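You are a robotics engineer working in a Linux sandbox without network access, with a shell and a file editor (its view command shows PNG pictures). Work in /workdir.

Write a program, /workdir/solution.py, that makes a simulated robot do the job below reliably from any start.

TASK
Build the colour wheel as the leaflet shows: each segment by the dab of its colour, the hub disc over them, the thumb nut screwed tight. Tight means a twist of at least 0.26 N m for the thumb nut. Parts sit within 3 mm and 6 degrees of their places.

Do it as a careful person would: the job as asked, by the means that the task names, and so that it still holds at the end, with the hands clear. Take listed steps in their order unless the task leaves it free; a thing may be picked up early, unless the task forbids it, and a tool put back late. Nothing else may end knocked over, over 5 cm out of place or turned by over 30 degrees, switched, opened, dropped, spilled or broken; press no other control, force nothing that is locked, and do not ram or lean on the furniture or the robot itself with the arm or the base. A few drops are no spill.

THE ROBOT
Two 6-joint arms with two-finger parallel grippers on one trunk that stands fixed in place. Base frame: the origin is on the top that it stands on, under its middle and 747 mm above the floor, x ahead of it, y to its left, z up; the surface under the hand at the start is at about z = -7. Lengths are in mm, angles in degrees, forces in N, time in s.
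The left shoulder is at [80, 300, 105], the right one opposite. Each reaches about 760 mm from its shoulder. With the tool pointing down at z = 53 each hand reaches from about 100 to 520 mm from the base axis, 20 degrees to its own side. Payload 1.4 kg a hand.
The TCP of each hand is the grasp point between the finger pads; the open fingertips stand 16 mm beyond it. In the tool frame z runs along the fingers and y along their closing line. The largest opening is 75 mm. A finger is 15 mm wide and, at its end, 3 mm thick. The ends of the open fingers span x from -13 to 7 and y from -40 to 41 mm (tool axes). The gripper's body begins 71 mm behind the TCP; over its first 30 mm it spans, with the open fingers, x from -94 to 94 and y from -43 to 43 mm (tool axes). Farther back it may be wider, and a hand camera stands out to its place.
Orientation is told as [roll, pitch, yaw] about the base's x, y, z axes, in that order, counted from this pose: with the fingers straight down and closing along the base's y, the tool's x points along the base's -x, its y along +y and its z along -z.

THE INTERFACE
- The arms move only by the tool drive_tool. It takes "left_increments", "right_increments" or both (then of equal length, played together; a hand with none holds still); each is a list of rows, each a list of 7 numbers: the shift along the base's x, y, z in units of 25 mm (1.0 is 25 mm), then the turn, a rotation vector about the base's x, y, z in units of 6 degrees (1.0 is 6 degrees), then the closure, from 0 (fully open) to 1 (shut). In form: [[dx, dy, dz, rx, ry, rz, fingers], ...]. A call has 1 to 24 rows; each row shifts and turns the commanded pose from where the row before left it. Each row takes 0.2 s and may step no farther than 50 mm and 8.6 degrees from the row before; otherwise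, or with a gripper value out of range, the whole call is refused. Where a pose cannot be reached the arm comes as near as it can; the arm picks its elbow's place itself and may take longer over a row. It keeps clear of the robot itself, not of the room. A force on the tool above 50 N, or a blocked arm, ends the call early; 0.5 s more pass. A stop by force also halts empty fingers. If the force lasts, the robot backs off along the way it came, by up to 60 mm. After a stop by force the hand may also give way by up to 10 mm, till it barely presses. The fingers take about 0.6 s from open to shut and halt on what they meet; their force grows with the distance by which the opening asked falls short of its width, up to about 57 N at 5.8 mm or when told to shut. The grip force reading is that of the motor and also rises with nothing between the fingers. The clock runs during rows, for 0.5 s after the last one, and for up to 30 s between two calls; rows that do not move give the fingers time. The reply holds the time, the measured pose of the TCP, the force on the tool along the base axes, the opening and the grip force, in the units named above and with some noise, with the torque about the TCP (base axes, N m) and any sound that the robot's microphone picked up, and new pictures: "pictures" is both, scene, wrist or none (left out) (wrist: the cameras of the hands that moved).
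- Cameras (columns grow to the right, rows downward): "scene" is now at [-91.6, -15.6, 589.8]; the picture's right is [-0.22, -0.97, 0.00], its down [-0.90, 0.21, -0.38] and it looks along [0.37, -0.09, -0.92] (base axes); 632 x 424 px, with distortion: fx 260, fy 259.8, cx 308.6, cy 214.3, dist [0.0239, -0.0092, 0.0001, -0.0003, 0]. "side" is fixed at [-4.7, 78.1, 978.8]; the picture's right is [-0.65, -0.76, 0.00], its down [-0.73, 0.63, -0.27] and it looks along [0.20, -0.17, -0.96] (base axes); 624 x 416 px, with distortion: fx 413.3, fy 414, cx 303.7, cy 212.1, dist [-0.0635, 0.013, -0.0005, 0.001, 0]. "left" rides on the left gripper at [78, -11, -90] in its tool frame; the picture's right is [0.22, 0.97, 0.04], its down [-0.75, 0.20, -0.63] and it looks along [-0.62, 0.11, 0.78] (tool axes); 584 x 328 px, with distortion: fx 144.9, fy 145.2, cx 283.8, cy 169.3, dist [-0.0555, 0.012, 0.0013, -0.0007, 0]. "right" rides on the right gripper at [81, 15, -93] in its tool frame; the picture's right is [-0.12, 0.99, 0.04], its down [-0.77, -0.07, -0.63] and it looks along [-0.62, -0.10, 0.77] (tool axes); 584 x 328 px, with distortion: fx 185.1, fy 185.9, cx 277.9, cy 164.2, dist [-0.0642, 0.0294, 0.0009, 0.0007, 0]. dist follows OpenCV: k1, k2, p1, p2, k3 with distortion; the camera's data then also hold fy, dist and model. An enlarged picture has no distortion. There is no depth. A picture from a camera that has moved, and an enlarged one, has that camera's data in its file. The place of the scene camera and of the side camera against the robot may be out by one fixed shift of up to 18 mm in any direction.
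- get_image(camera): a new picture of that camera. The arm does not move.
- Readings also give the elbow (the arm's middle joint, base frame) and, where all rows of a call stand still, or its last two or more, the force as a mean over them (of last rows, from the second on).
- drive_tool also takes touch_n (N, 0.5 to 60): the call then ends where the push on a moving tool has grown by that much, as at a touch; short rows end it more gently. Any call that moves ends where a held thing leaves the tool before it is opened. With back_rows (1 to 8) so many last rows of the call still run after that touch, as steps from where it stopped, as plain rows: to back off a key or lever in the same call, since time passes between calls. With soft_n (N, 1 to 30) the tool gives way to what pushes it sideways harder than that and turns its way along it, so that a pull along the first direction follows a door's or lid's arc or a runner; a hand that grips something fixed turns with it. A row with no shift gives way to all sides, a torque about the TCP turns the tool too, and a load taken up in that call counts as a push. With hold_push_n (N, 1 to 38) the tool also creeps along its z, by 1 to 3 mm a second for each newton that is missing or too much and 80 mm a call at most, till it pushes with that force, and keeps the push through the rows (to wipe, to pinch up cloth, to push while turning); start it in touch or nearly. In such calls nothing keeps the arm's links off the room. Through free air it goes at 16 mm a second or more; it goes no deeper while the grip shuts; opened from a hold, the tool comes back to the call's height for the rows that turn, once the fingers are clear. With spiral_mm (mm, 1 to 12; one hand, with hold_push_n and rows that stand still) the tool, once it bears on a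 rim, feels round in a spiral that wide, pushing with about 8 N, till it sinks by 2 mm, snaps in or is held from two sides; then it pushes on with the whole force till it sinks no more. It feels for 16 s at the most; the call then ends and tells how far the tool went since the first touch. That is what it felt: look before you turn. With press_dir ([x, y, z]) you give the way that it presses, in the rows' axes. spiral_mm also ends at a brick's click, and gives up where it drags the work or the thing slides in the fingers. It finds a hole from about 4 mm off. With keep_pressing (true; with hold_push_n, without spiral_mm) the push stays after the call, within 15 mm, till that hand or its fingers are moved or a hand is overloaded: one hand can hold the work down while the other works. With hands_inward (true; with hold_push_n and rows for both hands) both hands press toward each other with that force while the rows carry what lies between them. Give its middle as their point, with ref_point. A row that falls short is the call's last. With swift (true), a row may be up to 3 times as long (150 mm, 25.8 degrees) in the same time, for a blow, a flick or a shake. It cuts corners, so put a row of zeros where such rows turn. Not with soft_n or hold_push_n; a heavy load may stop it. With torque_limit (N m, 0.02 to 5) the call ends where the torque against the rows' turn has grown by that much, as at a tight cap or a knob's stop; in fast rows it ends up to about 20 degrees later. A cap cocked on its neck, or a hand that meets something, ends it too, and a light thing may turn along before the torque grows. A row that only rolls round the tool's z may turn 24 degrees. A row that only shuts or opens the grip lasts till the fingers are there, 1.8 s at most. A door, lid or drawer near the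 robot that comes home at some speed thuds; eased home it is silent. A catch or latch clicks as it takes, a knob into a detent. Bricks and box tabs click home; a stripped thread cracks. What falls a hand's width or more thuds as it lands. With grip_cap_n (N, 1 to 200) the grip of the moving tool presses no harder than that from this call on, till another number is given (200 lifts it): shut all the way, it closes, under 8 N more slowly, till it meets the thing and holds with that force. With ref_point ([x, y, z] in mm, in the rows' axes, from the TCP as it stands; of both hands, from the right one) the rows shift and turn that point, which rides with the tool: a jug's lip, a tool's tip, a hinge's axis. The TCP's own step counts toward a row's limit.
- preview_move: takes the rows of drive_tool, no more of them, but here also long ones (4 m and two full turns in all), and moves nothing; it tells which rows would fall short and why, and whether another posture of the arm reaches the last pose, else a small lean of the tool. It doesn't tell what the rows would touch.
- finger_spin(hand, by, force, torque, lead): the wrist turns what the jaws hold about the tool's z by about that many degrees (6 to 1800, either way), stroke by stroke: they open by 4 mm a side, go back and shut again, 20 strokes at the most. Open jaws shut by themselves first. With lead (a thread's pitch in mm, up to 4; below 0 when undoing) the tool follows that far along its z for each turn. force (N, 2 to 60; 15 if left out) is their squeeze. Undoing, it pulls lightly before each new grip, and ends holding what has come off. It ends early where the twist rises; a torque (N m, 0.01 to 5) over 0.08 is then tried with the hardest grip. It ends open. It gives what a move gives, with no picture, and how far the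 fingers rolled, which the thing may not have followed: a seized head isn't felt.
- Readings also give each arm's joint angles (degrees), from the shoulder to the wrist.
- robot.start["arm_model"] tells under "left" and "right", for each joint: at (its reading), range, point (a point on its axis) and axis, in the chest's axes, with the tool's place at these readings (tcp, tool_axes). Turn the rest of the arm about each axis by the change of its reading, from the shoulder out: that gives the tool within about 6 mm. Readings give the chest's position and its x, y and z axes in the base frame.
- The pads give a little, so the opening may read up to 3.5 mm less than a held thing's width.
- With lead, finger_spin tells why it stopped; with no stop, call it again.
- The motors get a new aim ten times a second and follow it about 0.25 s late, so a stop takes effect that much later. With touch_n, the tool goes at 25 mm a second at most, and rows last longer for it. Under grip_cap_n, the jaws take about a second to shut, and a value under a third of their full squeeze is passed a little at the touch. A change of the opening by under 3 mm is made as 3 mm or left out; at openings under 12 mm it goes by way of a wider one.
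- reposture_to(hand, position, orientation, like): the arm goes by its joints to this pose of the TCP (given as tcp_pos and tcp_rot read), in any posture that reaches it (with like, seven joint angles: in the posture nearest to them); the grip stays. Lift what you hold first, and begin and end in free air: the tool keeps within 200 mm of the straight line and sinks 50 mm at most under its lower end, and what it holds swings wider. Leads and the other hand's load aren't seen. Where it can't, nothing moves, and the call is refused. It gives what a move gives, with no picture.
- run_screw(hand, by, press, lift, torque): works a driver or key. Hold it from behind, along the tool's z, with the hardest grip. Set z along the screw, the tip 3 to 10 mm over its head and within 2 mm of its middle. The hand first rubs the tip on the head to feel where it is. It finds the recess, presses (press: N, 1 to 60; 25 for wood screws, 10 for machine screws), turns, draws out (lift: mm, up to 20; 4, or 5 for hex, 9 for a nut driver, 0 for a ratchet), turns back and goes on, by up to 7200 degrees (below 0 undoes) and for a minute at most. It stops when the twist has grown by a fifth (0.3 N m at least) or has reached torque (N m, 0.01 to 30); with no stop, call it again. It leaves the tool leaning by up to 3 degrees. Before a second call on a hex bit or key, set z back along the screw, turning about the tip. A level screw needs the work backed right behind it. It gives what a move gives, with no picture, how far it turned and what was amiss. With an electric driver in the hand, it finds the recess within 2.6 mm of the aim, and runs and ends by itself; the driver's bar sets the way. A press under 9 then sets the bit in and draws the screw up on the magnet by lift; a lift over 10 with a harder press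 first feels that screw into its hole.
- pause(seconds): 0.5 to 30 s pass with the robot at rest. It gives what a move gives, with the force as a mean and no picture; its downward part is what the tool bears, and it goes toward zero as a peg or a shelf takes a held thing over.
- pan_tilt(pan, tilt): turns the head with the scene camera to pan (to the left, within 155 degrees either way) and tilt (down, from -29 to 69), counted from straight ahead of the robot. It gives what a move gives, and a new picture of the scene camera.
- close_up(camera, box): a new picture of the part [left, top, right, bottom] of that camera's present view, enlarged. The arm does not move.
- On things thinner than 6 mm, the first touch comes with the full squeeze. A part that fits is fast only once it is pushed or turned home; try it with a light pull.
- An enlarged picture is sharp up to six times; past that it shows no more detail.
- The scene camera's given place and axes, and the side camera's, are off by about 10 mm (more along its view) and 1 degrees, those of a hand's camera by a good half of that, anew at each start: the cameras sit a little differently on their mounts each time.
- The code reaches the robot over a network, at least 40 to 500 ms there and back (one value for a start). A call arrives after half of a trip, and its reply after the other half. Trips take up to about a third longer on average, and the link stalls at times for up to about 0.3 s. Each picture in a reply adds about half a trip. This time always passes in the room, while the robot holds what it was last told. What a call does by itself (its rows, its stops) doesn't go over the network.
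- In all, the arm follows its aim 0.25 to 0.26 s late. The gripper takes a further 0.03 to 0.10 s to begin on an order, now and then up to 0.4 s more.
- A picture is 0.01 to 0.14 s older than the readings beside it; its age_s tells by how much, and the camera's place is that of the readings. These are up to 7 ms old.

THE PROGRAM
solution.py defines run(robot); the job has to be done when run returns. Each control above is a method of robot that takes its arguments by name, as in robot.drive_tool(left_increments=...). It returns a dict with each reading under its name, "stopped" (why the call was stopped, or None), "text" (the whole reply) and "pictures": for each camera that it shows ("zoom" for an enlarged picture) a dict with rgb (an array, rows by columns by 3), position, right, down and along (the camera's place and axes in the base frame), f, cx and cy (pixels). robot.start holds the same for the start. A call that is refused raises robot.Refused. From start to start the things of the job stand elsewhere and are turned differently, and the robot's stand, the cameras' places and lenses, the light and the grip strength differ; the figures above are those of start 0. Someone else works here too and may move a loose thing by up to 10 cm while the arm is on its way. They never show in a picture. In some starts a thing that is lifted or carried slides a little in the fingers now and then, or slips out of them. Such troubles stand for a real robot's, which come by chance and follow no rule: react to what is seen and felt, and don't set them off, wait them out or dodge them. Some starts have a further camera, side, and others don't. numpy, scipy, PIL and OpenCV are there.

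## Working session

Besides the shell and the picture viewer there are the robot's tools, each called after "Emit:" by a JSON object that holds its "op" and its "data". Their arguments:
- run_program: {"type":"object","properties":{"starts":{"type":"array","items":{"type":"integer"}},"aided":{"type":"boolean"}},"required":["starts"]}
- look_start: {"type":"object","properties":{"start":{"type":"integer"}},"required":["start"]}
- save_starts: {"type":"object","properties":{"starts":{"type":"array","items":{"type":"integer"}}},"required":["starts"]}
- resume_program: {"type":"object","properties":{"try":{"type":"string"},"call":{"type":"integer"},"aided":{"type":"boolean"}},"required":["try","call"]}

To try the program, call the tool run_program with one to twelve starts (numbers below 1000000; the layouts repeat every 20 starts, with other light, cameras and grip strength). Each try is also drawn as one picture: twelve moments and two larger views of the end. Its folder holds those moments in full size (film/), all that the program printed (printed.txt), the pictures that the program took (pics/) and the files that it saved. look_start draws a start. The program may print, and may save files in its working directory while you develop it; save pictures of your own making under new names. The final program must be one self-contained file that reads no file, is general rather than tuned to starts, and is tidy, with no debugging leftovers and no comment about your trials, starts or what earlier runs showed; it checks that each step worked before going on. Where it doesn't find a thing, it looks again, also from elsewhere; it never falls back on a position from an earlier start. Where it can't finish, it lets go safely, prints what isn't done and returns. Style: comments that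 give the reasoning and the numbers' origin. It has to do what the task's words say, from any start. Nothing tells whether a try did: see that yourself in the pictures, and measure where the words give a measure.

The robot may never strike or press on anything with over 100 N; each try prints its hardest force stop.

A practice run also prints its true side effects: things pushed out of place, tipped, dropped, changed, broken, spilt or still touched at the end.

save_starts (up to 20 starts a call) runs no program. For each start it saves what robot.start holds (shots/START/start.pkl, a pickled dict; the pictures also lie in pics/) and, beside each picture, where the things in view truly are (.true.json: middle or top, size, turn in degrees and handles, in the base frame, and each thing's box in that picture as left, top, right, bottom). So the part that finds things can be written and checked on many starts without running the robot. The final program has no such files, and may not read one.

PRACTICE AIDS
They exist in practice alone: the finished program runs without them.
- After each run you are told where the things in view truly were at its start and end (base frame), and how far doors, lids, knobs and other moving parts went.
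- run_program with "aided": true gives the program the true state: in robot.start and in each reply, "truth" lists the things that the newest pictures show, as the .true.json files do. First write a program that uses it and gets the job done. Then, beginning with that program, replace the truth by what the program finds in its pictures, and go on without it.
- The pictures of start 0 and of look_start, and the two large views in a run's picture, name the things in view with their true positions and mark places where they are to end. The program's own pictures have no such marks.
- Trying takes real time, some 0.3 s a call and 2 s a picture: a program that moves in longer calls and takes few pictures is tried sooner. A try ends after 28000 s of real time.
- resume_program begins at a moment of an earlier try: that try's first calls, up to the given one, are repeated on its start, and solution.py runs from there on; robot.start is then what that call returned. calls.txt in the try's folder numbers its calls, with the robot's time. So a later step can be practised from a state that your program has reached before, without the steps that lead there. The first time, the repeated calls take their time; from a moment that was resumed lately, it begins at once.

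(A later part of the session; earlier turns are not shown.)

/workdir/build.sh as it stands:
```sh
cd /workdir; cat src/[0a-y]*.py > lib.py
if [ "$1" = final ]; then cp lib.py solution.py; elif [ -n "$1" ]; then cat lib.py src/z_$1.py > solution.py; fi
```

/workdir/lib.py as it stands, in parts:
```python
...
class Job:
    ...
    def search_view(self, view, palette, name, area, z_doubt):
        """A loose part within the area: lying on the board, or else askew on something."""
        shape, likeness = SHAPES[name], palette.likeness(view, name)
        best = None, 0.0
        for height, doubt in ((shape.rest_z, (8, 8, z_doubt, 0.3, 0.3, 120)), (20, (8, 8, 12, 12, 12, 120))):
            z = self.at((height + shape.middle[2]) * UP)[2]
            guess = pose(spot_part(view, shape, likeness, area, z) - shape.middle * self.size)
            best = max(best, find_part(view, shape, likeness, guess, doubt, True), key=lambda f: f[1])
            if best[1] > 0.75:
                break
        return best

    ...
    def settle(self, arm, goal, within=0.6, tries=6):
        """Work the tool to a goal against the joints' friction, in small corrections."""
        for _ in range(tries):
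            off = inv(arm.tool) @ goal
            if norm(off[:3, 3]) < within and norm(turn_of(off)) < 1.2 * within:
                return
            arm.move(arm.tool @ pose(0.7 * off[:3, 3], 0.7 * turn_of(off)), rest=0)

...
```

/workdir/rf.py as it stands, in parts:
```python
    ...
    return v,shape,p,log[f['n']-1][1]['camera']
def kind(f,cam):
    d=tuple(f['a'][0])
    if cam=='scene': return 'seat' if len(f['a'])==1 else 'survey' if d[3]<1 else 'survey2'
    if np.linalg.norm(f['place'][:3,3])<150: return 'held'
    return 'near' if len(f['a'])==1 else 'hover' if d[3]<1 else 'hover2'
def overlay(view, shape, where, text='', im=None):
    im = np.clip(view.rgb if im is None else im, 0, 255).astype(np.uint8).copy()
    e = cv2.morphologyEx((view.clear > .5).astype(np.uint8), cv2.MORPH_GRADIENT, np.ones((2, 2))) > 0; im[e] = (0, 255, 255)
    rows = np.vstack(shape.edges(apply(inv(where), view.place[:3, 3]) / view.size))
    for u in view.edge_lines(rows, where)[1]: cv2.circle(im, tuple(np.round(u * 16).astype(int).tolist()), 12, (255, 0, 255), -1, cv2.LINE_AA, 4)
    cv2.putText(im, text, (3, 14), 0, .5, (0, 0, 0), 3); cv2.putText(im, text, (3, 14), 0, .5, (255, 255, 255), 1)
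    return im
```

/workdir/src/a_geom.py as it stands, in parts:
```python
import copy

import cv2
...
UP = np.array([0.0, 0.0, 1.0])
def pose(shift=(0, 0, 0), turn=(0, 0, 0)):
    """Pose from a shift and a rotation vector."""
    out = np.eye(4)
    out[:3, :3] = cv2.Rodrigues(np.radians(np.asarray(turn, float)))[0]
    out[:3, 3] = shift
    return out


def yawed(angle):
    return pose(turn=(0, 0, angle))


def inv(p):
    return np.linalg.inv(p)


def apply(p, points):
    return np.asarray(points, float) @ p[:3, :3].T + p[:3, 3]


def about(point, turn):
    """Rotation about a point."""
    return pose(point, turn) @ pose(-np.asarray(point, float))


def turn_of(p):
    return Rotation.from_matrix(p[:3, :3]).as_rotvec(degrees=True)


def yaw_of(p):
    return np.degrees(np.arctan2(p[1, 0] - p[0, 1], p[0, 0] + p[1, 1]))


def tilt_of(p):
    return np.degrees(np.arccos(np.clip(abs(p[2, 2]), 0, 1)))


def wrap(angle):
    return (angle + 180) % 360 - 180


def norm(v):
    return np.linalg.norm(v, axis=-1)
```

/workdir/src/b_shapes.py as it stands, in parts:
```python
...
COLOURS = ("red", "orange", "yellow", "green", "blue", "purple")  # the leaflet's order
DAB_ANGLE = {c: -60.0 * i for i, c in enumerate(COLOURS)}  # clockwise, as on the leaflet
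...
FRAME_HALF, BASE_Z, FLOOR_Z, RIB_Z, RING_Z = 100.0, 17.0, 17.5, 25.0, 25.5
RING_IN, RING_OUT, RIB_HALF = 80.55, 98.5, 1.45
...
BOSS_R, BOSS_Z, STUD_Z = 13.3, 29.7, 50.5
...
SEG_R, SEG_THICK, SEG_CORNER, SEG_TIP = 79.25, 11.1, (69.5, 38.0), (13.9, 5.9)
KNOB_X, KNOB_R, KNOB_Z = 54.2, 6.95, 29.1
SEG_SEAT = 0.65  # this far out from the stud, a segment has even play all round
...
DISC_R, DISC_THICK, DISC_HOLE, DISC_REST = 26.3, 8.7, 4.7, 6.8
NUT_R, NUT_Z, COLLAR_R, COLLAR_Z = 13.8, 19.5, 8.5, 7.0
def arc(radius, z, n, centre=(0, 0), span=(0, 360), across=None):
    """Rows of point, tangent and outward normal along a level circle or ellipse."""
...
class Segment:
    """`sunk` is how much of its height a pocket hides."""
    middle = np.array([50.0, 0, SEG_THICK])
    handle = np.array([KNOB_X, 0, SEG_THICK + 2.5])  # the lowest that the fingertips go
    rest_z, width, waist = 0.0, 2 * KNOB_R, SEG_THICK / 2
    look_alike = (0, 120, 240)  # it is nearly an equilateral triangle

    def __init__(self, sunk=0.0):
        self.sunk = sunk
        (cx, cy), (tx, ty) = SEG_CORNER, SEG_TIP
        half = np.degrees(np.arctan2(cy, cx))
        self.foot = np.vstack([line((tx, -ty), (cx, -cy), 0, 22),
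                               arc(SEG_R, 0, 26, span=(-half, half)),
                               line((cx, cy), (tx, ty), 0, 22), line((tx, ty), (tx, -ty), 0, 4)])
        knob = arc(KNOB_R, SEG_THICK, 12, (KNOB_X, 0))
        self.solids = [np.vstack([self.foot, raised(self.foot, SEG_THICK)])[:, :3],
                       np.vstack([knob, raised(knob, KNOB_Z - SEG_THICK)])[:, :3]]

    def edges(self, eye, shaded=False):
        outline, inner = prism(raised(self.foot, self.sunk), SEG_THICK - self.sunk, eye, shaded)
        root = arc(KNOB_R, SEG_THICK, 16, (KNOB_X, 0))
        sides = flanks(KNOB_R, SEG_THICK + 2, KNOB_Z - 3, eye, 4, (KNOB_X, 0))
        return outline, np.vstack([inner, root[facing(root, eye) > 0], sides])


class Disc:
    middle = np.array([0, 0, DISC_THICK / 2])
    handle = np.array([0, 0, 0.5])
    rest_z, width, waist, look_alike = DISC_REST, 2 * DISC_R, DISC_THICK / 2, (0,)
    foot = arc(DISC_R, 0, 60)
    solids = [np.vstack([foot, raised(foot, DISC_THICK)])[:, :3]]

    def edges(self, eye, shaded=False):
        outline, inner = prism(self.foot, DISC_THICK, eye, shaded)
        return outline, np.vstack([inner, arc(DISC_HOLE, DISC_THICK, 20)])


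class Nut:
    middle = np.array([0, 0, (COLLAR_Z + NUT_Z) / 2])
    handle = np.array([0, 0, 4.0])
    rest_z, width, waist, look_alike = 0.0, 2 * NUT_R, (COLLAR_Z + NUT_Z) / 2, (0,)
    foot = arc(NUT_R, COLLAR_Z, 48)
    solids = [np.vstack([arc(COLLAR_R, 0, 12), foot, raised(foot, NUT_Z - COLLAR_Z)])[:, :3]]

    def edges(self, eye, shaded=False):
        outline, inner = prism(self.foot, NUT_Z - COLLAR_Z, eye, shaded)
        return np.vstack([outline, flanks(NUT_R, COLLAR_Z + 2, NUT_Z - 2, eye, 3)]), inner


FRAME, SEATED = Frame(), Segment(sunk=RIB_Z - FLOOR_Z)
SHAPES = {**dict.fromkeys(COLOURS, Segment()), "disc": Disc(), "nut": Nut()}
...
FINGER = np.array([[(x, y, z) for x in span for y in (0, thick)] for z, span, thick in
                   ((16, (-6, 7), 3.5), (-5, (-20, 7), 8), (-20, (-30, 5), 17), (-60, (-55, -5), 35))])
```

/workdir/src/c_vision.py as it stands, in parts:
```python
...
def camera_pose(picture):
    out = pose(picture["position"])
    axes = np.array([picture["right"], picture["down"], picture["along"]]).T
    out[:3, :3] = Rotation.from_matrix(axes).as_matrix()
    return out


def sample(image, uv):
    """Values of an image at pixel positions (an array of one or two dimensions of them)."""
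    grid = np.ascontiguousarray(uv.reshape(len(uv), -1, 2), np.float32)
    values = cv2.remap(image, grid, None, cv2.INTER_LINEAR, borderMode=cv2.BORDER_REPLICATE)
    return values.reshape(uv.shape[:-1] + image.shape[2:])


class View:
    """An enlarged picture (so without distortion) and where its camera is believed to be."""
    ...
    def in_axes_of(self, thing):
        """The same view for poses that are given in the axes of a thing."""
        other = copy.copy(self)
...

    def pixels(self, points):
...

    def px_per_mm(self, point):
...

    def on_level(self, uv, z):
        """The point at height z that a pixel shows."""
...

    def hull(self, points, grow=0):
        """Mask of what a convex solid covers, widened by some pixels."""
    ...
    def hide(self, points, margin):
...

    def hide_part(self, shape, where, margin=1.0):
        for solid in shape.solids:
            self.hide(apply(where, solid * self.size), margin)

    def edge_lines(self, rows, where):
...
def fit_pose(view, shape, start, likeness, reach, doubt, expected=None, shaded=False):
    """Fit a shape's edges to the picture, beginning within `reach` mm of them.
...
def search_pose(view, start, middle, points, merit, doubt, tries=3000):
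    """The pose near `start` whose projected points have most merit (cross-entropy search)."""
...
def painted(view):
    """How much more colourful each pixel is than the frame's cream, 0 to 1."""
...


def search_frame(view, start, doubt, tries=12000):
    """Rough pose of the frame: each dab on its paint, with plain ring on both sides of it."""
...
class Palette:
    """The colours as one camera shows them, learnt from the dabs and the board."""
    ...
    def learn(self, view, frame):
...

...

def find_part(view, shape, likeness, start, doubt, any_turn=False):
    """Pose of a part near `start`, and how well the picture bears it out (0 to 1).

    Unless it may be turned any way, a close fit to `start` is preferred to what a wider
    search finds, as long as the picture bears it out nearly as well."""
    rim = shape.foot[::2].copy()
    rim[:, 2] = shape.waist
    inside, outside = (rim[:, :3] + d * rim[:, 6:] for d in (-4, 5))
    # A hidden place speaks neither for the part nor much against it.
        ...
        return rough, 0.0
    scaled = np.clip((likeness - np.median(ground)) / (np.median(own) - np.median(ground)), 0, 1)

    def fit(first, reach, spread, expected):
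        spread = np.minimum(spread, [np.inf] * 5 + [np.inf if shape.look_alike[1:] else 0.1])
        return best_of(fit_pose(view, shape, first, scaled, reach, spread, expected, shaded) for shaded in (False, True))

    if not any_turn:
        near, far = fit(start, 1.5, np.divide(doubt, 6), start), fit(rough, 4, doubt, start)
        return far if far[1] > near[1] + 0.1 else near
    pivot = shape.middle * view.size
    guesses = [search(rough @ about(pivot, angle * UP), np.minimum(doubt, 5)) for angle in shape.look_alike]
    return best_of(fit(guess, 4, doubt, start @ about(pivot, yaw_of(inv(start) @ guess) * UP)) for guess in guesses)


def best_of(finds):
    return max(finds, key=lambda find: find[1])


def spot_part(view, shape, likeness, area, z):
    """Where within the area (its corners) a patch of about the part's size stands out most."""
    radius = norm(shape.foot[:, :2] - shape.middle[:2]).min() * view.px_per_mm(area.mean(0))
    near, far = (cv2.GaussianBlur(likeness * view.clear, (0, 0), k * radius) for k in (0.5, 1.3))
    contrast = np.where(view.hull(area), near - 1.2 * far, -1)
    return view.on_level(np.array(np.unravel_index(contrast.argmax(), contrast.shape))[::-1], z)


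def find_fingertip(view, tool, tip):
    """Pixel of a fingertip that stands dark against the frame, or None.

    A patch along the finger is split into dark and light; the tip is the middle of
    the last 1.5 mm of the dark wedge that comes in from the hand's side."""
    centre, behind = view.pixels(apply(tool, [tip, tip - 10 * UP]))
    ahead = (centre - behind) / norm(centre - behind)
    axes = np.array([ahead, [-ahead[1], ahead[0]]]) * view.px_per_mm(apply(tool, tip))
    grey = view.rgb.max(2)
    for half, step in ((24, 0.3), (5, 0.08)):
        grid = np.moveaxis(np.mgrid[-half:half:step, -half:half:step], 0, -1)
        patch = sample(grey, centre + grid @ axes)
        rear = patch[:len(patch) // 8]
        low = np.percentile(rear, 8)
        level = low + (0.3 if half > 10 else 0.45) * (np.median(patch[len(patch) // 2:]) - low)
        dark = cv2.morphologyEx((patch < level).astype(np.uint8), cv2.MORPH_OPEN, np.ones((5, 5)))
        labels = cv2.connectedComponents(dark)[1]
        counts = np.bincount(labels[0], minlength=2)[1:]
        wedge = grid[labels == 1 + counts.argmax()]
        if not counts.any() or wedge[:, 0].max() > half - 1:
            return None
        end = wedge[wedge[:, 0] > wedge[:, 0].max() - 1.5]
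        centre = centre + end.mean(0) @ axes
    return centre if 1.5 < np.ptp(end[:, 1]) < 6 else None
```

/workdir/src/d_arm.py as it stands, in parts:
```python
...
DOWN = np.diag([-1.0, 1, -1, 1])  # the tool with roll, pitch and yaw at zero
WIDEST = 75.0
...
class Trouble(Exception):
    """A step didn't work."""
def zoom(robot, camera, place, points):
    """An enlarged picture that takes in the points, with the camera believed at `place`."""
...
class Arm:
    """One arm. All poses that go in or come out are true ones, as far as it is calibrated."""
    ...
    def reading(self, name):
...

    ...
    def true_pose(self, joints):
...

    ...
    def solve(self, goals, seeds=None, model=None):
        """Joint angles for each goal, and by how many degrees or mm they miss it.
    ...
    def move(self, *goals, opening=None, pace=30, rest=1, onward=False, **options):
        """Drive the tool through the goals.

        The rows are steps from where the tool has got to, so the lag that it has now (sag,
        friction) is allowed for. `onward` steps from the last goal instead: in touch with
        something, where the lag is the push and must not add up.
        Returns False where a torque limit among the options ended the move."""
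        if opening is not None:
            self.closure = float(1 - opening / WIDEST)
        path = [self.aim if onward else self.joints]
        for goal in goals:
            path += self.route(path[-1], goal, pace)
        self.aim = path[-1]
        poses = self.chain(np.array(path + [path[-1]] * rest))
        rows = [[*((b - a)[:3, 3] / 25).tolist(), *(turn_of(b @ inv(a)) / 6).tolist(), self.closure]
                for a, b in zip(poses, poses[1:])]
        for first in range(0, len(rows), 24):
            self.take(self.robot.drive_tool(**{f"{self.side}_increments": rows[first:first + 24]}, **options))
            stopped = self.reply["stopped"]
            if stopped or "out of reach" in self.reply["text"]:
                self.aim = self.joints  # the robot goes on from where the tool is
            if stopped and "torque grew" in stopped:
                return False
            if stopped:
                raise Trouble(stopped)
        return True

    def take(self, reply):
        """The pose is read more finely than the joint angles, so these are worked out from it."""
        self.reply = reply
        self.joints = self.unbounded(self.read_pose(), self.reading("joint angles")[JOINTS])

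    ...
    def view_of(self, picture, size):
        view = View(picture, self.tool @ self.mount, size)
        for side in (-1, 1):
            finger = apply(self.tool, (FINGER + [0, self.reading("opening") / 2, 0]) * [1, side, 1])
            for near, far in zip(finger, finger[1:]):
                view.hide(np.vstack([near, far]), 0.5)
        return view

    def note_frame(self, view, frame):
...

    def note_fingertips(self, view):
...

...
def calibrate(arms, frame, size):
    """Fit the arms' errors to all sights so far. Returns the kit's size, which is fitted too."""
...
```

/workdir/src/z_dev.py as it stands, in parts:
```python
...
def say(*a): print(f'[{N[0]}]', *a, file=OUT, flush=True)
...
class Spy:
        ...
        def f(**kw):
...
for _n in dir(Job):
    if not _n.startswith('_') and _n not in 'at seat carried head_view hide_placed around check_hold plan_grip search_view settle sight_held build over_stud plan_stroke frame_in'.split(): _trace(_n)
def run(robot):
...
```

```bash
cd /workdir && cp -r src src_v1 && python - <<'E'
p='src/c_vision.py';s=open(p).read()
a=s.index('def spot_part');b=s.index('def find_fingertip')
s=s[:a]+'''def spot_part(view, shape, likeness, area, count=3):
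    """Pixels within the area (its corners) where a patch of the part's size stands out most."""
    radius = norm(shape.foot[:, :2] - shape.middle[:2]).min() * view.px_per_mm(area.mean(0))
    near, far = (cv2.GaussianBlur(likeness * view.clear, (0, 0), k * radius) for k in (0.5, 1.3))
    contrast = np.where(view.hull(area), near - 1.2 * far, -1).astype(np.float32)
    for _ in range(count):
        pixel = cv2.minMaxLoc(contrast)[3]
        yield np.array(pixel)
        if cv2.circle(contrast, pixel, int(2 * radius), -1, cv2.FILLED).max() < 0.08:
            return


'''+s[b:]
open(p,'w').write(s)
p='src/d_arm.py';s=open(p).read()
s=s.replace('''            self.take(self.robot.drive_tool(**{f"{self.side}_increments": rows[first:first + 24]}, **options))
''','''            options[f"{self.side}_increments"] = rows[first:first + 24]
            try:
                self.take(self.robot.drive_tool(**options))
            except self.robot.Refused as refusal:
                raise Trouble(refusal) from None
''')
s=s.replace('''        for side in (-1, 1):
            finger = apply(self.tool, (FINGER + [0, self.reading("opening") / 2, 0]) * [1, side, 1])
''','''        for finger in apply(self.tool, fingers(self.reading("opening"))):
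''')
open(p,'w').write(s)
p='src/b_shapes.py';s=open(p).read()
s=s.rstrip()+'''


def fingers(opening):
    return np.array([(FINGER + [0, opening / 2, 0]) * [1, side, 1] for side in (-1, 1)])


'''
open(p,'w').write(s)
p='src/a_geom.py';s=open(p).read()
s=s.replace('import copy\n','import contextlib\nimport copy\n')
open(p,'w').write(s)
E
cat > src/e_job.py <<'E'
# ---------------------------------------------------------------- the job

CARRY_Z = STUD_Z + 15  # a part's underside travels this high: over the stud and the knobs
PAD = np.array([-1.0, 0, 8])  # the middle of the pads' last 16 mm, in tool axes
GRIP = 40  # N: firm, for wood and plastic; only the brass nut gets the full squeeze
PITCH = 1.25  # the stud is an M8
# The task asks for 0.26 N m. The reading scatters by 0.04 and holds some friction, so the
# aim is higher; the lower figure is accepted where the pads slip before that.
TWIST_AIM, TWIST_ENOUGH = 0.43, 0.32
# Views of the frame for calibration: turn of the wrist, shift toward the camera and
# sideways, height, and lean both ways. They spread over the postures that the job needs.
CALIBRATION_VIEWS = ((0, 35, 0, 130, 0, -12), (50, 30, -20, 100, -10, -5),
                     (100, 30, 25, 120, 0, 8), (-45, 50, 20, 125, 10, -5),
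                     (-100, 20, 20, 90, 5, 0), (0, 65, 0, 85, 0, 0))


def lifted(p, dz):
    return pose(dz * UP) @ p


def strain(arm, tools):
    """A cost for each tool pose: high out of reach, rising near the wrist's stops, and high
    where the gripper's body (94 mm to either side, 85 behind) comes near the arm's own foot."""
    tools = np.asarray(tools)
    joints, miss = arm.solve(tools)
    room = np.minimum(joints - arm.low, arm.high - joints)
    cramped = np.maximum(0, [0, 0, 4, 4, 0, 12] - room) @ [0, 0, 1, 3, 0, 1]
    gap = np.min([norm(tools[:, :2] @ [x, 0, -85, 1] - arm.foot[:2]) for x in (-94, 94)], 0)
    return 30 * miss + cramped + np.maximum(0, 95 - gap)


class Job:
    def __init__(self, robot):
        self.robot = robot
        self.arms = [Arm(robot, side) for side in ("left", "right")]
        self.palette = Palette()  # the scene camera's
        self.size, self.frame, self.head_sight = 0.985, None, None
        self.placed, self.tight = [], False
        self.taken_at = None  # the tool's pose when it took the part that it carries
        self.tried_grips = []  # arm and yaw of the grips that didn't get the present part home

    # ---- places

    def at(self, points):
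        """Points of the frame's model, in the base frame."""
        return apply(self.frame, np.asarray(points) * self.size)

    def board_half(self, arm, margin):
        """Corners of the board on an arm's side, with the frame, widened by a margin."""
        return self.at([(x, np.sign(arm.foot[1]) * y, 10) for x in (-117 - margin, 176 + margin)
                        for y in (-65, 323 + margin)])

    def around(self, name, where, margin):
        foot = SHAPES[name].foot
        return apply(where, (foot[:, :3] + margin * foot[:, 6:]) * self.size)

    def seat(self, name, frame=None):
        frame = self.frame if frame is None else frame
        if name in COLOURS:
            return frame @ yawed(DAB_ANGLE[name]) @ pose((SEG_SEAT, 0, FLOOR_Z * self.size))
        return frame @ pose((BOSS_Z + (name == "nut") * DISC_THICK) * self.size * UP)

    def over_stud(self, frame, dz, yaw=0, aside=(0, 0)):
        """Pose of a part whose underside is dz above the stud's tip."""
        return frame @ pose((*aside, STUD_Z * self.size + dz), yaw * UP)

    def carried(self, where):
        """A part's pose, levelled and at carrying height."""
        z = max(self.at(CARRY_Z * UP)[2], where[2, 3] + 15)
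        return pose((*where[:2, 3], z), yaw_of(where) * UP)

    def park(self, arm):
        """High up by its own shoulder, a hand hides nothing and is in nobody's way."""
        spot = pose((240, 1.15 * arm.foot[1], 230), (0, -20, 0)) @ DOWN
        if norm(arm.tool[:3, 3] - spot[:3, 3]) > 50:
            arm.move(lifted(arm.tool, max(0, 150 - arm.tool[2, 3])), spot, pace=40, rest=0)

    # ---- looking

    def head_view(self, points):
        seen = self.head_sight.copy()
        seen[:3, 3] *= self.size
        place = self.frame @ inv(seen)
        return View(zoom(self.robot, "scene", place, points), place, self.size)

    def find_frame(self):
        """Look for the frame on the table before the robot, then to either side.

        The frame lies level, which corrects the tilt that is given for the scene camera."""
        def look(radius):
            points = apply(guess, arc(radius, 0, 12)[:, :3])
            return View(zoom(self.robot, "scene", place, points), place, self.size)

        for pan in (0, 20, -20, 45, -45):
            place = camera_pose(self.robot.pan_tilt(pan=pan, tilt=60)["pictures"]["scene"])
            guess = yawed(pan) @ pose((290, 0, 15))  # amid both arms' reach, on a board
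            guess = search_frame(look(220), guess, (60, 90, 6, 0.5, 0.5, 60), 30000)
            view = look(165)
            guess = search_frame(view, guess, (5, 5, 10, 1, 1, 3))
            seen, support = fit_pose(view, FRAME, guess, painted(view), 5, (30, 30, 30, 5, 5, 10))
            if support > 0.7:
                self.frame = pose(seen[:3, 3], yaw_of(seen) * UP)
                self.head_sight = inv(place) @ seen
                self.head_sight[:3, 3] /= self.size
                self.palette.learn(view, seen)
                return
        raise Trouble("the frame of the colour wheel is not in sight")

    def frame_in(self, view, name, where):
        """The frame as a view shows it round the parts: it has 1 mm of play on the board."""
        view = view.without([(SHAPES[name], where), *self.placed_parts()])
        frame, support = fit_pose(view, FRAME, self.frame, painted(view), 3, (1.5, 1.5, 1.5, 0.4, 0.4, 0.7))
        return frame if support > 0.5 else self.frame

    def placed_parts(self):
        return [(SHAPES[name], self.seat(name)) for name in self.placed]

    def search_view(self, view, palette, name, area, lies):
        """The best find of a loose part within the area. Each of the `lies` is a height at
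        which it may rest, and how far it may be tilted there."""
        shape, likeness = SHAPES[name], palette.likeness(view, name)
        finds = []
        for pixel in spot_part(view, shape, likeness, area):
            for height, tilt in lies:
                middle = view.on_level(pixel, self.at((height + shape.middle[2]) * UP)[2])
                finds.append(find_part(view, shape, likeness, pose(middle - shape.middle * self.size),
                                       (8, 8, 3 + tilt, tilt, tilt, 120), any_turn=True))
                if finds[-1][1] > 0.8:
                    return finds[-1]
        return best_of(finds)

    def survey(self, name):
        """Where a loose part is. The scene camera looks on the board, then on the wheel
        and the table too; last, each hand looks at its half from above."""
        flat, askew, on_table = (SHAPES[name].rest_z, 0.3), (20, 12), (-20, 0.3)
        finds = []
        for stage in ("board", "wheel", "table", "hands"):
            for arm in self.arms:
                area, palette = self.board_half(arm, 130 if stage == "table" else 15), self.palette
                if stage == "hands":
                    arm.move(pose(area.mean(0) + [-30, 0, 170], (0, -25, 0)) @ DOWN, opening=WIDEST)
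                    view, palette = arm.look(area, self.size), arm.palette
                    self.park(arm)
                else:
                    view = self.head_view(area + 0.1 * (area - area.mean(0)))
                if name == "nut" and stage != "wheel":  # the warm segments look like brass
                    view = view.without(self.placed_parts())
                lies = {"table": [on_table], "wheel": [(29, 3), (35, 18)]}.get(stage, [flat, askew])
                finds.append(self.search_view(view, palette, name, area, lies))
                if finds[-1][1] > 0.8:
                    return finds[-1][0]
        where, support = best_of(finds)
        if support < 0.5:
            raise Trouble(f"the {name} is not in sight")
        return where

    def is_seated(self, name):
        """Whether the scene camera shows the part's edges where they are in its place."""
        shape = SEATED if name in COLOURS else SHAPES[name]
        view = self.head_view(self.at(arc(RING_OUT + 6, RING_Z, 12)[:, :3]))
        seat = self.seat(name, self.frame_in(view, name, self.seat(name)))
        where, support = find_part(view, shape, self.palette.likeness(view, name), seat, (3, 3, 3, 5, 5, 4))
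        off = norm(view.pixels(self.around(name, where, 0)) - view.pixels(self.around(name, seat, 0))).max()
        say('SEAT', name, round(off / view.px_per_mm(seat[:3, 3]), 2), round(support, 2))
        # A part that lies on the 8 mm high rim shows about 4 mm off, seen from this angle.
        return support > 0.55 and off < 2.2 * view.px_per_mm(seat[:3, 3])

    def calibrate_arm(self, arm):
        """Look at the frame from all round, which shows where camera and fingers truly are."""
        out = self.frame[:2, 3] - arm.foot[:2]
        bearing = np.degrees(np.arctan2(out[1], out[0]))
        for _ in range(2):
            for twist, back, aside, height, *lean in CALIBRATION_VIEWS:
                over = pose(self.frame[:3, 3], (bearing + twist) * UP)
                arm.move(over @ pose((-back, aside, height), (*lean, 0)) @ DOWN, opening=WIDEST)
                view = arm.look(self.at(arc(120, RING_Z, 12)[:, :3]), self.size)
                doubt = (8, 8, 5, 2, 2, 2) if arm.frame_sights else (32, 32, 12, 4, 4, 4)
                guess = search_frame(view, self.frame, doubt, 30000)
                seen, support = fit_pose(view, FRAME, guess, painted(view), 5, (30, 30, 30, 10, 10, 10))
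                if support > 0.7:
                    arm.note_frame(view, seen)
                    arm.note_fingertips(view)
                    arm.palette.learn(view, seen)
                    self.size = calibrate(self.arms, self.frame, self.size)
            if len(arm.frame_sights) >= 5 and len(arm.tip_sights) >= 4:
                return
        raise Trouble(f"the {arm.side} hand's camera doesn't make out the frame")

    # ---- taking a part

    def crowding(self, tools, opening):
        """For each tool pose, how far the open fingers run into the frame, stud or knobs."""
        tips = np.c_[fingers(opening)[:, :2].reshape(-1, 3), np.ones(16)]
        x, y, z, _ = np.moveaxis(inv(self.frame) @ tools @ tips.T / self.size, 1, 0)
        depth = np.clip(np.minimum(FRAME_HALF + 20 - np.maximum(abs(x), abs(y)), RING_Z - z), 0, None)
        knobs = [apply(yawed(DAB_ANGLE[c]), (KNOB_X, 0, 0)) for c in COLOURS if c in self.placed]
        for px, py, _ in knobs + [(0, 0, 0)]:
            depth += np.clip(np.minimum(KNOB_R + 8 - np.hypot(x - px, y - py), STUD_Z - z), 0, None)
        return depth.max(1)

    def plan_grip(self, arm, name, where):
        """The tool's pose on the part that suits both taking and placing it, and its cost.

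        The hand may lean about its closing line only, so that the pads stay flat on the part."""
        shape, plans = SHAPES[name], []
        seat = self.seat(name) if name in COLOURS else self.over_stud(self.frame, 0)
        for lean in (0, -6, 6, -12, 12, -18, -24):
            clear = PAD[2] + 7 * abs(np.sin(np.radians(lean)))  # a leaning fingertip's corner dips
            grips = np.array([pose(shape.handle * self.size + clear * UP, yaw * UP)
                              for yaw in range(0, 360, 6)]) @ pose(turn=(0, lean, 0)) @ DOWN @ pose(-PAD)
            tools = where @ grips
            take = strain(arm, tools) + 0.3 * strain(arm, self.carried(where) @ grips)
            take += 8 * self.crowding(tools, shape.opening)
            for side, yaw in self.tried_grips:  # another try comes from another side
                take += [8 * (side == arm.side and abs(wrap(yaw_of(t @ DOWN) - yaw)) < 25) for t in tools]
            put = strain(arm, lifted(seat, 12) @ grips) + 0.05 * strain(arm, self.carried(seat) @ grips)
            if name not in COLOURS:  # a round part may be put down at any yaw
                put = put.min()
            if name == "nut":  # leaning is worth it where it gives longer strokes
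                put += max(0, 150 - self.plan_stroke(arm, inv(grips[0]))[1]) / 4
            cost = take + put + abs(lean) + np.abs(arm.solve(tools)[0][:, 5]) / 100
            plans.append((grips[cost.argmin()], cost.min() + norm(where[:2, 3] - arm.foot[:2]) / 10))
        return min(plans, key=lambda plan: plan[1])

    def holds(self, arm, name):
        """The pads give, so a held part reads about 1.5 mm narrower than it is."""
        return arm.closure == 1 and abs(arm.reading("opening") + 1.5 - SHAPES[name].width * self.size) < 4.5

    def check_hold(self, arm, name):
        if not self.holds(arm, name):
            raise Trouble(f"the {name} is not between the fingers")

    def sight_loose(self, arm, name, where, margin, doubt):
        """Fit the part anew by the hand's camera. Someone may have moved it meanwhile."""
        view = arm.look(self.around(name, where, margin), self.size)
        where, support = find_part(view, SHAPES[name], arm.palette.likeness(view, name), where, doubt, trust=1)
        if support < 0.55:
            raise Trouble(f"the {name} is no longer where it was")
        return where

    def grasp(self, arm, name, where):
        """Home in on the part in two looks and grip it. Returns its pose in the tool's axes."""
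        def above(dz):
            return where @ pose(dz * UP) @ grip

        shape, grip = SHAPES[name], self.plan_grip(arm, name, where)[0]
        self.tried_grips.append((arm.side, yaw_of(above(0) @ DOWN)))
        tilt = 0.5 if tilt_of(where) < 2 else 8
        arm.move(lifted(above(0), 120), lifted(above(0), 60), opening=shape.opening)
        where = self.sight_loose(arm, name, where, 35, (7, 7, 5 + tilt, tilt, tilt, 8))
        if tilt > 1:  # the scene camera told the pose only roughly
            grip = self.plan_grip(arm, name, where)[0]
        arm.move(above(45), above(26), above(8), pace=12)
        where = self.sight_loose(arm, name, where, 12, (2.5, 2.5, 0.7, 0.5, 0.5, 2))
        if arm.settle(above(0), 0.9, 4) > 5:
            raise Trouble(f"the fingers don't get to the {name}")
        held = inv(arm.tool) @ where
        held[1, 3] -= apply(held, shape.handle * self.size)[1]  # the jaws will centre it
        arm.move(opening=0, rest=2, grip_cap_n=GRIP)
        self.check_hold(arm, name)
        return held

    def lift(self, arm, name, held):
        self.taken_at = arm.tool
        arm.move(lifted(arm.tool, 15), self.carried(arm.tool @ held) @ inv(held), pace=12)
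        self.check_hold(arm, name)

    def let_go(self, arm, name):
        """Set a part that is still being carried back where it was, open, and clear away."""
        if self.taken_at is not None and self.holds(arm, name):
            with contextlib.suppress(Trouble):
                height = self.at(CARRY_Z * UP)[2] + 35
                high = [lifted(p, max(0, height - p[2, 3])) for p in (arm.tool, self.taken_at)]
                arm.move(*high, lifted(self.taken_at, 12), pace=15)
                arm.move(self.taken_at, pace=3)
        self.taken_at = None
        arm.move(opening=max(SHAPES[name].opening - 6, arm.reading("opening")), rest=2)
        arm.move(arm.tool @ pose(-20 * UP), lifted(arm.tool @ pose(-20 * UP), 25), pace=12, rest=0)
        self.park(arm)

    # ---- placing a part

    def sight_held(self, arm, name, held):
        """One picture gives both the part's pose in the hand and the frame's from here."""
        self.check_hold(arm, name)
        view = arm.look(apply(arm.tool, arc(85, 45, 12)[:, :3]), self.size)
        likeness = arm.palette.likeness(view, name)
        # Between flat pads a part can slide and turn, but not shift across them or tip against them.
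        held, support = find_part(view.in_axes_of(arm.tool), SHAPES[name], likeness, held,
                                  (4, 1, 4, 0.3, 10, 10), trust=(8, 6, 8, 6, 14, 14))
        if support < 0.5:
            raise Trouble(f"the {name} is not to be made out in the hand")
        return held, self.frame_in(view, name, arm.tool @ held)

    def place_segment(self, arm, name, held):
        """Dip the narrow end between the ribs, slide it in till they hold it, and lay it down.

        The pocket leaves 0.6 mm of play, less than the arm can aim; 6 mm out it leaves 3.6."""
        def tool(out, up, dip=0, aside=0):
            return seat @ pose((out, aside, up)) @ about((SEG_R * self.size, 0, 0), (0, -dip, 0)) @ inv(held)

        def is_down():
            say('DOWN', apply(inv(seat) @ arm.tool @ held, (KNOB_X * self.size, 0, 0))[2].round(1))
            return apply(inv(seat) @ arm.tool @ held, (KNOB_X * self.size, 0, 0))[2] < 0.4 * rim

        seat, rim = self.seat(name), (RING_Z - FLOOR_Z) * self.size
        self.lift(arm, name, held)
        for _ in range(3):
            arm.move(self.carried(seat @ pose((6, 0, 0))) @ inv(held), pace=22)
            held, frame = self.sight_held(arm, name, held)
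            seat = self.seat(name, frame)
            if arm.solve([tool(0, 0)])[1][0] > 1.5:
                raise Trouble(f"the {name} has turned too far in the fingers")
            arm.move(tool(6, rim + 14, 6), pace=10)
            held, frame = self.sight_held(arm, name, held)
            seat = self.seat(name, frame)
            arm.settle(tool(6, rim + 10, 6), 1.0, 3)
            arm.move(tool(6, rim + 1.5, 6), pace=2, rest=0)
            # The arm is soft, about 1 N a mm, so aiming beyond the seat is a light push.
            arm.move(tool(6, rim, 6), tool(-4, rim, 6), tool(-4, 2, 1), tool(-1, -3), pace=2)
            for radius in (3, 5):  # on the rim: rub round in circles till it drops in
                if not is_down():
                    circle = [tool(x - 2, -1, aside=y) for x, y in arc(radius, 0, 10)[:, :2]]
                    arm.move(*circle, tool(-1, -3), pace=2, onward=True)
            if is_down():
                self.taken_at = None
                return
        raise Trouble(f"the {name} doesn't go into its pocket")

    def plan_stroke(self, arm, held):
        """The longest clockwise turn that the arm can make over the stud: first yaw, and length."""
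        yaws = np.arange(0, 360, 6)
        joints, miss = arm.solve([self.over_stud(self.frame, 2, yaw) @ inv(held) for yaw in yaws])
        best, stretch = [yaws[miss.argmin()]], []
        for i in np.roll(np.arange(len(yaws)), -np.argmax(miss + np.abs(joints[:, 5]))):
            easy = miss[i] < 0.3 and abs(joints[i, 5]) < arm.high[5] - 8
            stretch = stretch + [yaws[i]] if easy else []
            best = max(best, stretch, key=len)
        return best[-1], 6 * (len(best) - 1)

    def onto_stud(self, arm, name, held, yaw):
        """Carry the disc or the nut over the stud and lower its hole onto that."""
        def tool(dz, aside=(0, 0)):
            return self.over_stud(frame, dz, yaw, aside) @ inv(held)

        def is_on():  # even the nut sinks by 5 mm before its thread takes
            say('DOWN', (inv(self.over_stud(frame, 0)) @ arm.tool @ held)[2, 3].round(1))
            return (inv(self.over_stud(frame, 0)) @ arm.tool @ held)[2, 3] < -2.7

        frame = self.frame
        self.lift(arm, name, held)
        for _ in range(4):
            for dz, pace in ((15, 22), (6, 6)):
                arm.move(tool(dz), pace=pace)
                held, frame = self.sight_held(arm, name, held)
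            if arm.solve([tool(0)])[1][0] > 3:
                raise Trouble(f"the {name} has turned too far in the fingers")
            arm.settle(tool(2.5), 0.6, 6)
            arm.move(tool(-8), pace=1.5)
            for radius in (2.5, 4.5):  # on the tip: rub round in circles till it drops on
                if not is_on():
                    circle = [tool(-8, spot) for spot in arc(radius, 0, 10)[:, :2]]
                    arm.move(*circle, tool(-8), pace=2, onward=True)
            if is_on():
                self.taken_at = None
                return held, frame
        raise Trouble(f"the {name} doesn't go onto the stud")

    def place_disc(self, arm, name, held):
        first, length = self.plan_stroke(arm, held)
        yaw = first - length / 2
        held, frame = self.onto_stud(arm, name, held, yaw)
        arm.move(lifted(self.seat(name, frame), 1.5) @ yawed(yaw) @ inv(held), pace=2, onward=True)

    def screw_nut(self, arm, name, held):
        """Run the nut down in strokes about the stud's true axis, then tighten it by the torque.

        The tool's own z, about which finger_spin turns, is some degrees off that axis."""
        def sweep(begin, end, push=1.5):
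            angles = np.linspace(begin, end, int(abs(end - begin) / 7.8) + 2)[1:]
            return [self.over_stud(frame, level - push - PITCH * a / 360, first - a) @ inv(held) for a in angles]

        def angle_reached():
            return wrap(first - length / 2 - yaw_of(inv(frame) @ arm.true_pose(arm.aim) @ held)) + length / 2

        if norm((inv(self.over_stud(self.frame, -8)) @ arm.tool @ held)[:3, 3]) < 7:
            held, frame = self.sight_held(arm, name, held)  # it is on the stud already: don't pull
        else:
            held, frame = self.onto_stud(arm, name, held, self.plan_stroke(arm, held)[0])
        first, length = self.plan_stroke(arm, held)
        level = (inv(self.over_stud(frame, 0)) @ arm.tool @ held)[2, 3]
        home = (inv(self.over_stud(frame, 0)) @ self.seat(name, frame))[2, 3]
        arm.move(*sweep(angle_reached(), 0), onward=True, grip_cap_n=200)
        idle, turned = [], 0
        while turned < 11 * 360:  # the thread has six turns
            if arm.move(*sweep(0, length), onward=True, torque_limit=0.22):
                idle.append(arm.reading("wrist_torque")[2])
            angle, twists = angle_reached(), [0, 0]
            while angle < length - 4 and len(twists) < 18:  # the twist rises by 0.1 N m a step
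                arm.move(*sweep(angle, angle + 3.5), onward=True, rest=2)
                angle += 3.5
                twists.append(arm.reading("wrist_torque")[2] - max(0.03, np.median(idle or [0])))
                say('TWIST', round(turned + angle), np.round(twists[-1], 2))
                # The head has twelve flats, so pads that slip for 45 degrees have done their best.
                best = np.convolve(twists, np.ones(3) / 3).max() if len(twists) > 14 else 0
                if np.mean(twists[-2:]) > TWIST_AIM or best > TWIST_ENOUGH:
                    self.tight = True
                    return
            self.check_hold(arm, name)
            turned += max(angle, 60)
            level = max(level - PITCH * angle / 360, home + 1)
            arm.move(opening=SHAPES[name].opening - 6, onward=True)
            arm.move(*sweep(angle, 0, push=0), onward=True, rest=0)
            arm.settle(*sweep(0, 0, push=0), 1.5, 2)
            arm.move(opening=0)
        raise Trouble("the nut turns but doesn't come tight")

    # ---- the whole

    def fit_part(self, name):
        """Fetch and place a part till the scene camera shows it in its place."""
        place = {"disc": self.place_disc, "nut": self.screw_nut}.get(name, self.place_segment)
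        self.placed = [other for other in self.placed if other != name]
        self.tried_grips = []
        while (name == "nut" and not self.tight) or not self.is_seated(name):
            if len(self.tried_grips) == 7:
                raise Trouble(f"the {name} doesn't come to sit in its place")
            where = self.survey(name)
            arm = min(self.arms, key=lambda a: self.plan_grip(a, name, where)[1])
            try:
                place(arm, name, self.grasp(arm, name, where))
            except Trouble as trouble:
                print(f"Looking again: {trouble}.")
            self.let_go(arm, name)
        self.placed.append(name)

    def build(self):
        for arm in self.arms:
            self.park(arm)
        self.find_frame()
        for arm in self.arms:
            self.calibrate_arm(arm)
            self.park(arm)
        # The segments are gone over twice: once the disc is on, none can be put right.
        for name in (*COLOURS, *COLOURS, "disc", "nut"):
            self.fit_part(name)


def run(robot):
    job = Job(robot)
    try:
        job.build()
    except Trouble as trouble:
        print(f"Stopped: {trouble}. Not done:", ", ".join(n for n in SHAPES if n not in job.placed))
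        for arm in job.arms:
            with contextlib.suppress(Trouble):
                job.park(arm)
E
python - <<'E'
p='/workdir/src/c_vision.py';s=open(p).read()
s=s.replace('''    def hide_part(self, shape, where, margin=1.0):
        for solid in shape.solids:
            self.hide(apply(where, solid * self.size), margin)
''','''    def without(self, parts):
        """The same view with some parts (shape and pose of each) masked out."""
        other = copy.copy(self)
        other.clear = self.clear.copy()
        for shape, where in parts:
            for solid in shape.solids:
                other.hide(apply(where, solid * self.size), 1.0)
        return other
''')
s=s.replace('start, doubt, any_turn=False):','start, doubt, any_turn=False, trust=6):').replace('np.divide(doubt, 6)','np.divide(doubt, trust)')
open(p,'w').write(s)
p='/workdir/src/d_arm.py';s=open(p).read()
s=s.replace('''    def take(self, reply):''','''    def settle(self, goal, within, tries):
        """Work the tool to a goal against the joints' friction. Returns how far off it stays."""
        for _ in range(tries):
            off = inv(self.tool) @ goal
            if norm(off[:3, 3]) < within and norm(turn_of(off)) < 1.2 * within:
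                break
            self.move(self.tool @ pose(0.7 * off[:3, 3], 0.7 * turn_of(off)), rest=0)
        return norm((goal - self.tool)[:3, 3])

    def take(self, reply):''')
open(p,'w').write(s)
p='/workdir/src/b_shapes.py';s=open(p).read()
s=s.replace("    look_alike = (0, 120, 240)","    opening = width + 20\n    look_alike = (0, 120, 240)").replace("    foot = arc(DISC_R, 0, 60)","    opening = width + 20\n    foot = arc(DISC_R, 0, 60)").replace("    foot = arc(NUT_R, COLLAR_Z, 48)","    opening = width + 20\n    foot = arc(NUT_R, COLLAR_Z, 48)")
open(p,'w').write(s)
p='/workdir/src/z_dev.py';s=open(p).read()
s=s.replace("hide_placed around","placed_parts board_half crowding holds sight_loose around")
open(p,'w').write(s)
E
grep -n "far\[1\]" src/c_vision.py
```

```text
261:        return far if far[1] > near[1] + 0.1 else near
```

```bash
cd /workdir && python - <<'E'
p='src/c_vision.py';s=open(p).read()
a=s.index('def find_part');b=s.index('def best_of')
s=s[:a]+'''def find_part(view, shape, likeness, start, doubt, close=None):
    """Pose of a part near `start`, and how well the picture bears it out (0 to 1).

    With `close`, a fit within those narrower spreads is preferred as long as the picture
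    bears it out nearly as well. Without, turns that look alike are tried too."""
    rim = shape.foot[::2].copy()
    rim[:, 2] = shape.waist
    inside, outside = (rim[:, :3] + d * rim[:, 6:] for d in (-4, 5))
    free = np.array([1, 1, 1, 1, 1, 1 if shape.look_alike[1:] else 0.001])  # a round part shows no yaw
    # A hidden place speaks neither for the part nor much against it.
    soft = cv2.GaussianBlur(np.where(view.clear > 0, likeness, np.float32(0.3)), (0, 0),
                            2 * view.px_per_mm(apply(start, shape.middle)))

    def merit(uv):
        values = sample(soft, uv)
        return values[:, :len(rim)].mean(1) - values[:, len(rim):].mean(1)

    def seen_values(where, points):
        uv = view.pixels(apply(where, points * view.size))
        return sample(likeness, uv)[sample(view.clear, uv) > 0.5]

    def search(near, spread):
        return search_pose(view, near, shape.middle, np.vstack([inside, outside]), merit, free * spread, 1500)

    def fit(first, reach, spread, expected):
        return best_of(fit_pose(view, shape, first, scaled, reach, free * spread, expected, shaded)
                       for shaded in (False, True))

    rough = search(start, doubt)
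    # Shade and glare change how strong the colour is, so scale it to what this picture shows.
    own, ground = (seen_values(rough, points) for points in (inside, outside))
    if min(len(own), len(ground)) < 0.4 * len(rim) or np.median(own) < np.median(ground) + 0.2:
        return rough, 0.0
    scaled = np.clip((likeness - np.median(ground)) / (np.median(own) - np.median(ground)), 0, 1)
    if close:
        near, far = fit(start, 1.5, close, start), fit(rough, 4, doubt, start)
        return far if far[1] > near[1] + 0.1 else near
    pivot = shape.middle * view.size
    guesses = [search(rough @ about(pivot, angle * UP), np.minimum(doubt, 5)) for angle in shape.look_alike]
    return best_of(fit(guess, 4, doubt, start @ about(pivot, yaw_of(inv(start) @ guess) * UP))
                   for guess in guesses)


'''+s[b:]
open(p,'w').write(s)
p='src/e_job.py';s=open(p).read()
s=s.replace(', 120), any_turn=True))',', 120)))')
s=s.replace('seat, (3, 3, 3, 5, 5, 4))','seat,\n                                   (3, 3, 3, 5, 5, 4), close=(0.5, 0.5, 0.3, 0.5, 0.5, 0.7))')
s=s.replace('trust=(8, 6, 8, 6, 14, 14)','close=(0.5, 0.2, 0.5, 0.05, 0.7, 0.7)')
s=s.replace('margin, doubt):','margin, doubt, close=None):').replace('doubt, trust=1)','doubt, close)')
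s=s.replace('''        where = self.sight_loose(arm, name, where, 35, (7, 7, 5 + tilt, tilt, tilt, 8))
        if tilt > 1:  # the scene camera told the pose only roughly
''','''        planned, where = where, self.sight_loose(arm, name, where, 35, (7, 7, 5 + tilt, tilt, tilt, 8))
        if norm(turn_of(where @ inv(planned))) > 4:
''')
s=s.replace('12, (2.5, 2.5, 0.7, 0.5, 0.5, 2))','12, (2.5, 2.5, 1.5, 0.5, 0.5, 2), (1, 1, 0.2, 0.1, 0.1, 1))')
open(p,'w').write(s)
p='rf.py';s=open(p).read()
a=s.index('def kind');b=s.index('def overlay')
s=s[:a]+'''def kind(f,cam):
    d=tuple(f['a'][0]);close=f['k'].get('close') or (f['a'][1:] and f['a'][1])
    if d[5]==120: return 'survey' if d[3]<1 else 'survey2'
    if cam=='scene': return 'seat'
    if np.linalg.norm(f['place'][:3,3])<150: return 'held'
    return 'near' if close else 'hover'
'''+s[b:]
open(p,'w').write(s)
E
cat > rep.py <<'E'
# summary of a batch of runs
import sys,glob,re,os
for d in sorted(glob.glob(f'runs/{sys.argv[1]}_*'),key=lambda x:int(x.split('start')[1])):
    T=open(d+'/trace.txt').read().split('\n')
    print('==',d[5:])
    n=0
    for l in T:
        if re.search('TROUBLE|NOTE|Error|DROP',l) and 'torque grew' not in l and not re.search('TROUBLE in (place_disc|screw_nut)',l):
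            n+=1
            if n<9:print('  ',l[:210])
    S=[l.split()[2:] for l in T if ' SEAT ' in l]
    print('   seat max %.2f minsup %.2f'%(max([float(s[1]) for s in S if float(s[2])>.55]+[0]),min([float(s[2]) for s in S if float(s[2])>.55]+[1])),'odd',[s for s in S if 0<float(s[2])<=.55 or float(s[2])>.55 and float(s[1])>1.8],end=' ')
    D=[(l.split()[0],l.split()[2]) for l in T if ' DOWN ' in l]
    print('down',*[b for a,b in dict(D).items()],'| twist',*[':'.join(l.split()[2:]) if i==0 else l.split()[3] for i,l in enumerate(l for l in T if ' TWIST ' in l)][:30])
E
sh build.sh dev && python -c "import solution"
```

```text
(no output)
```

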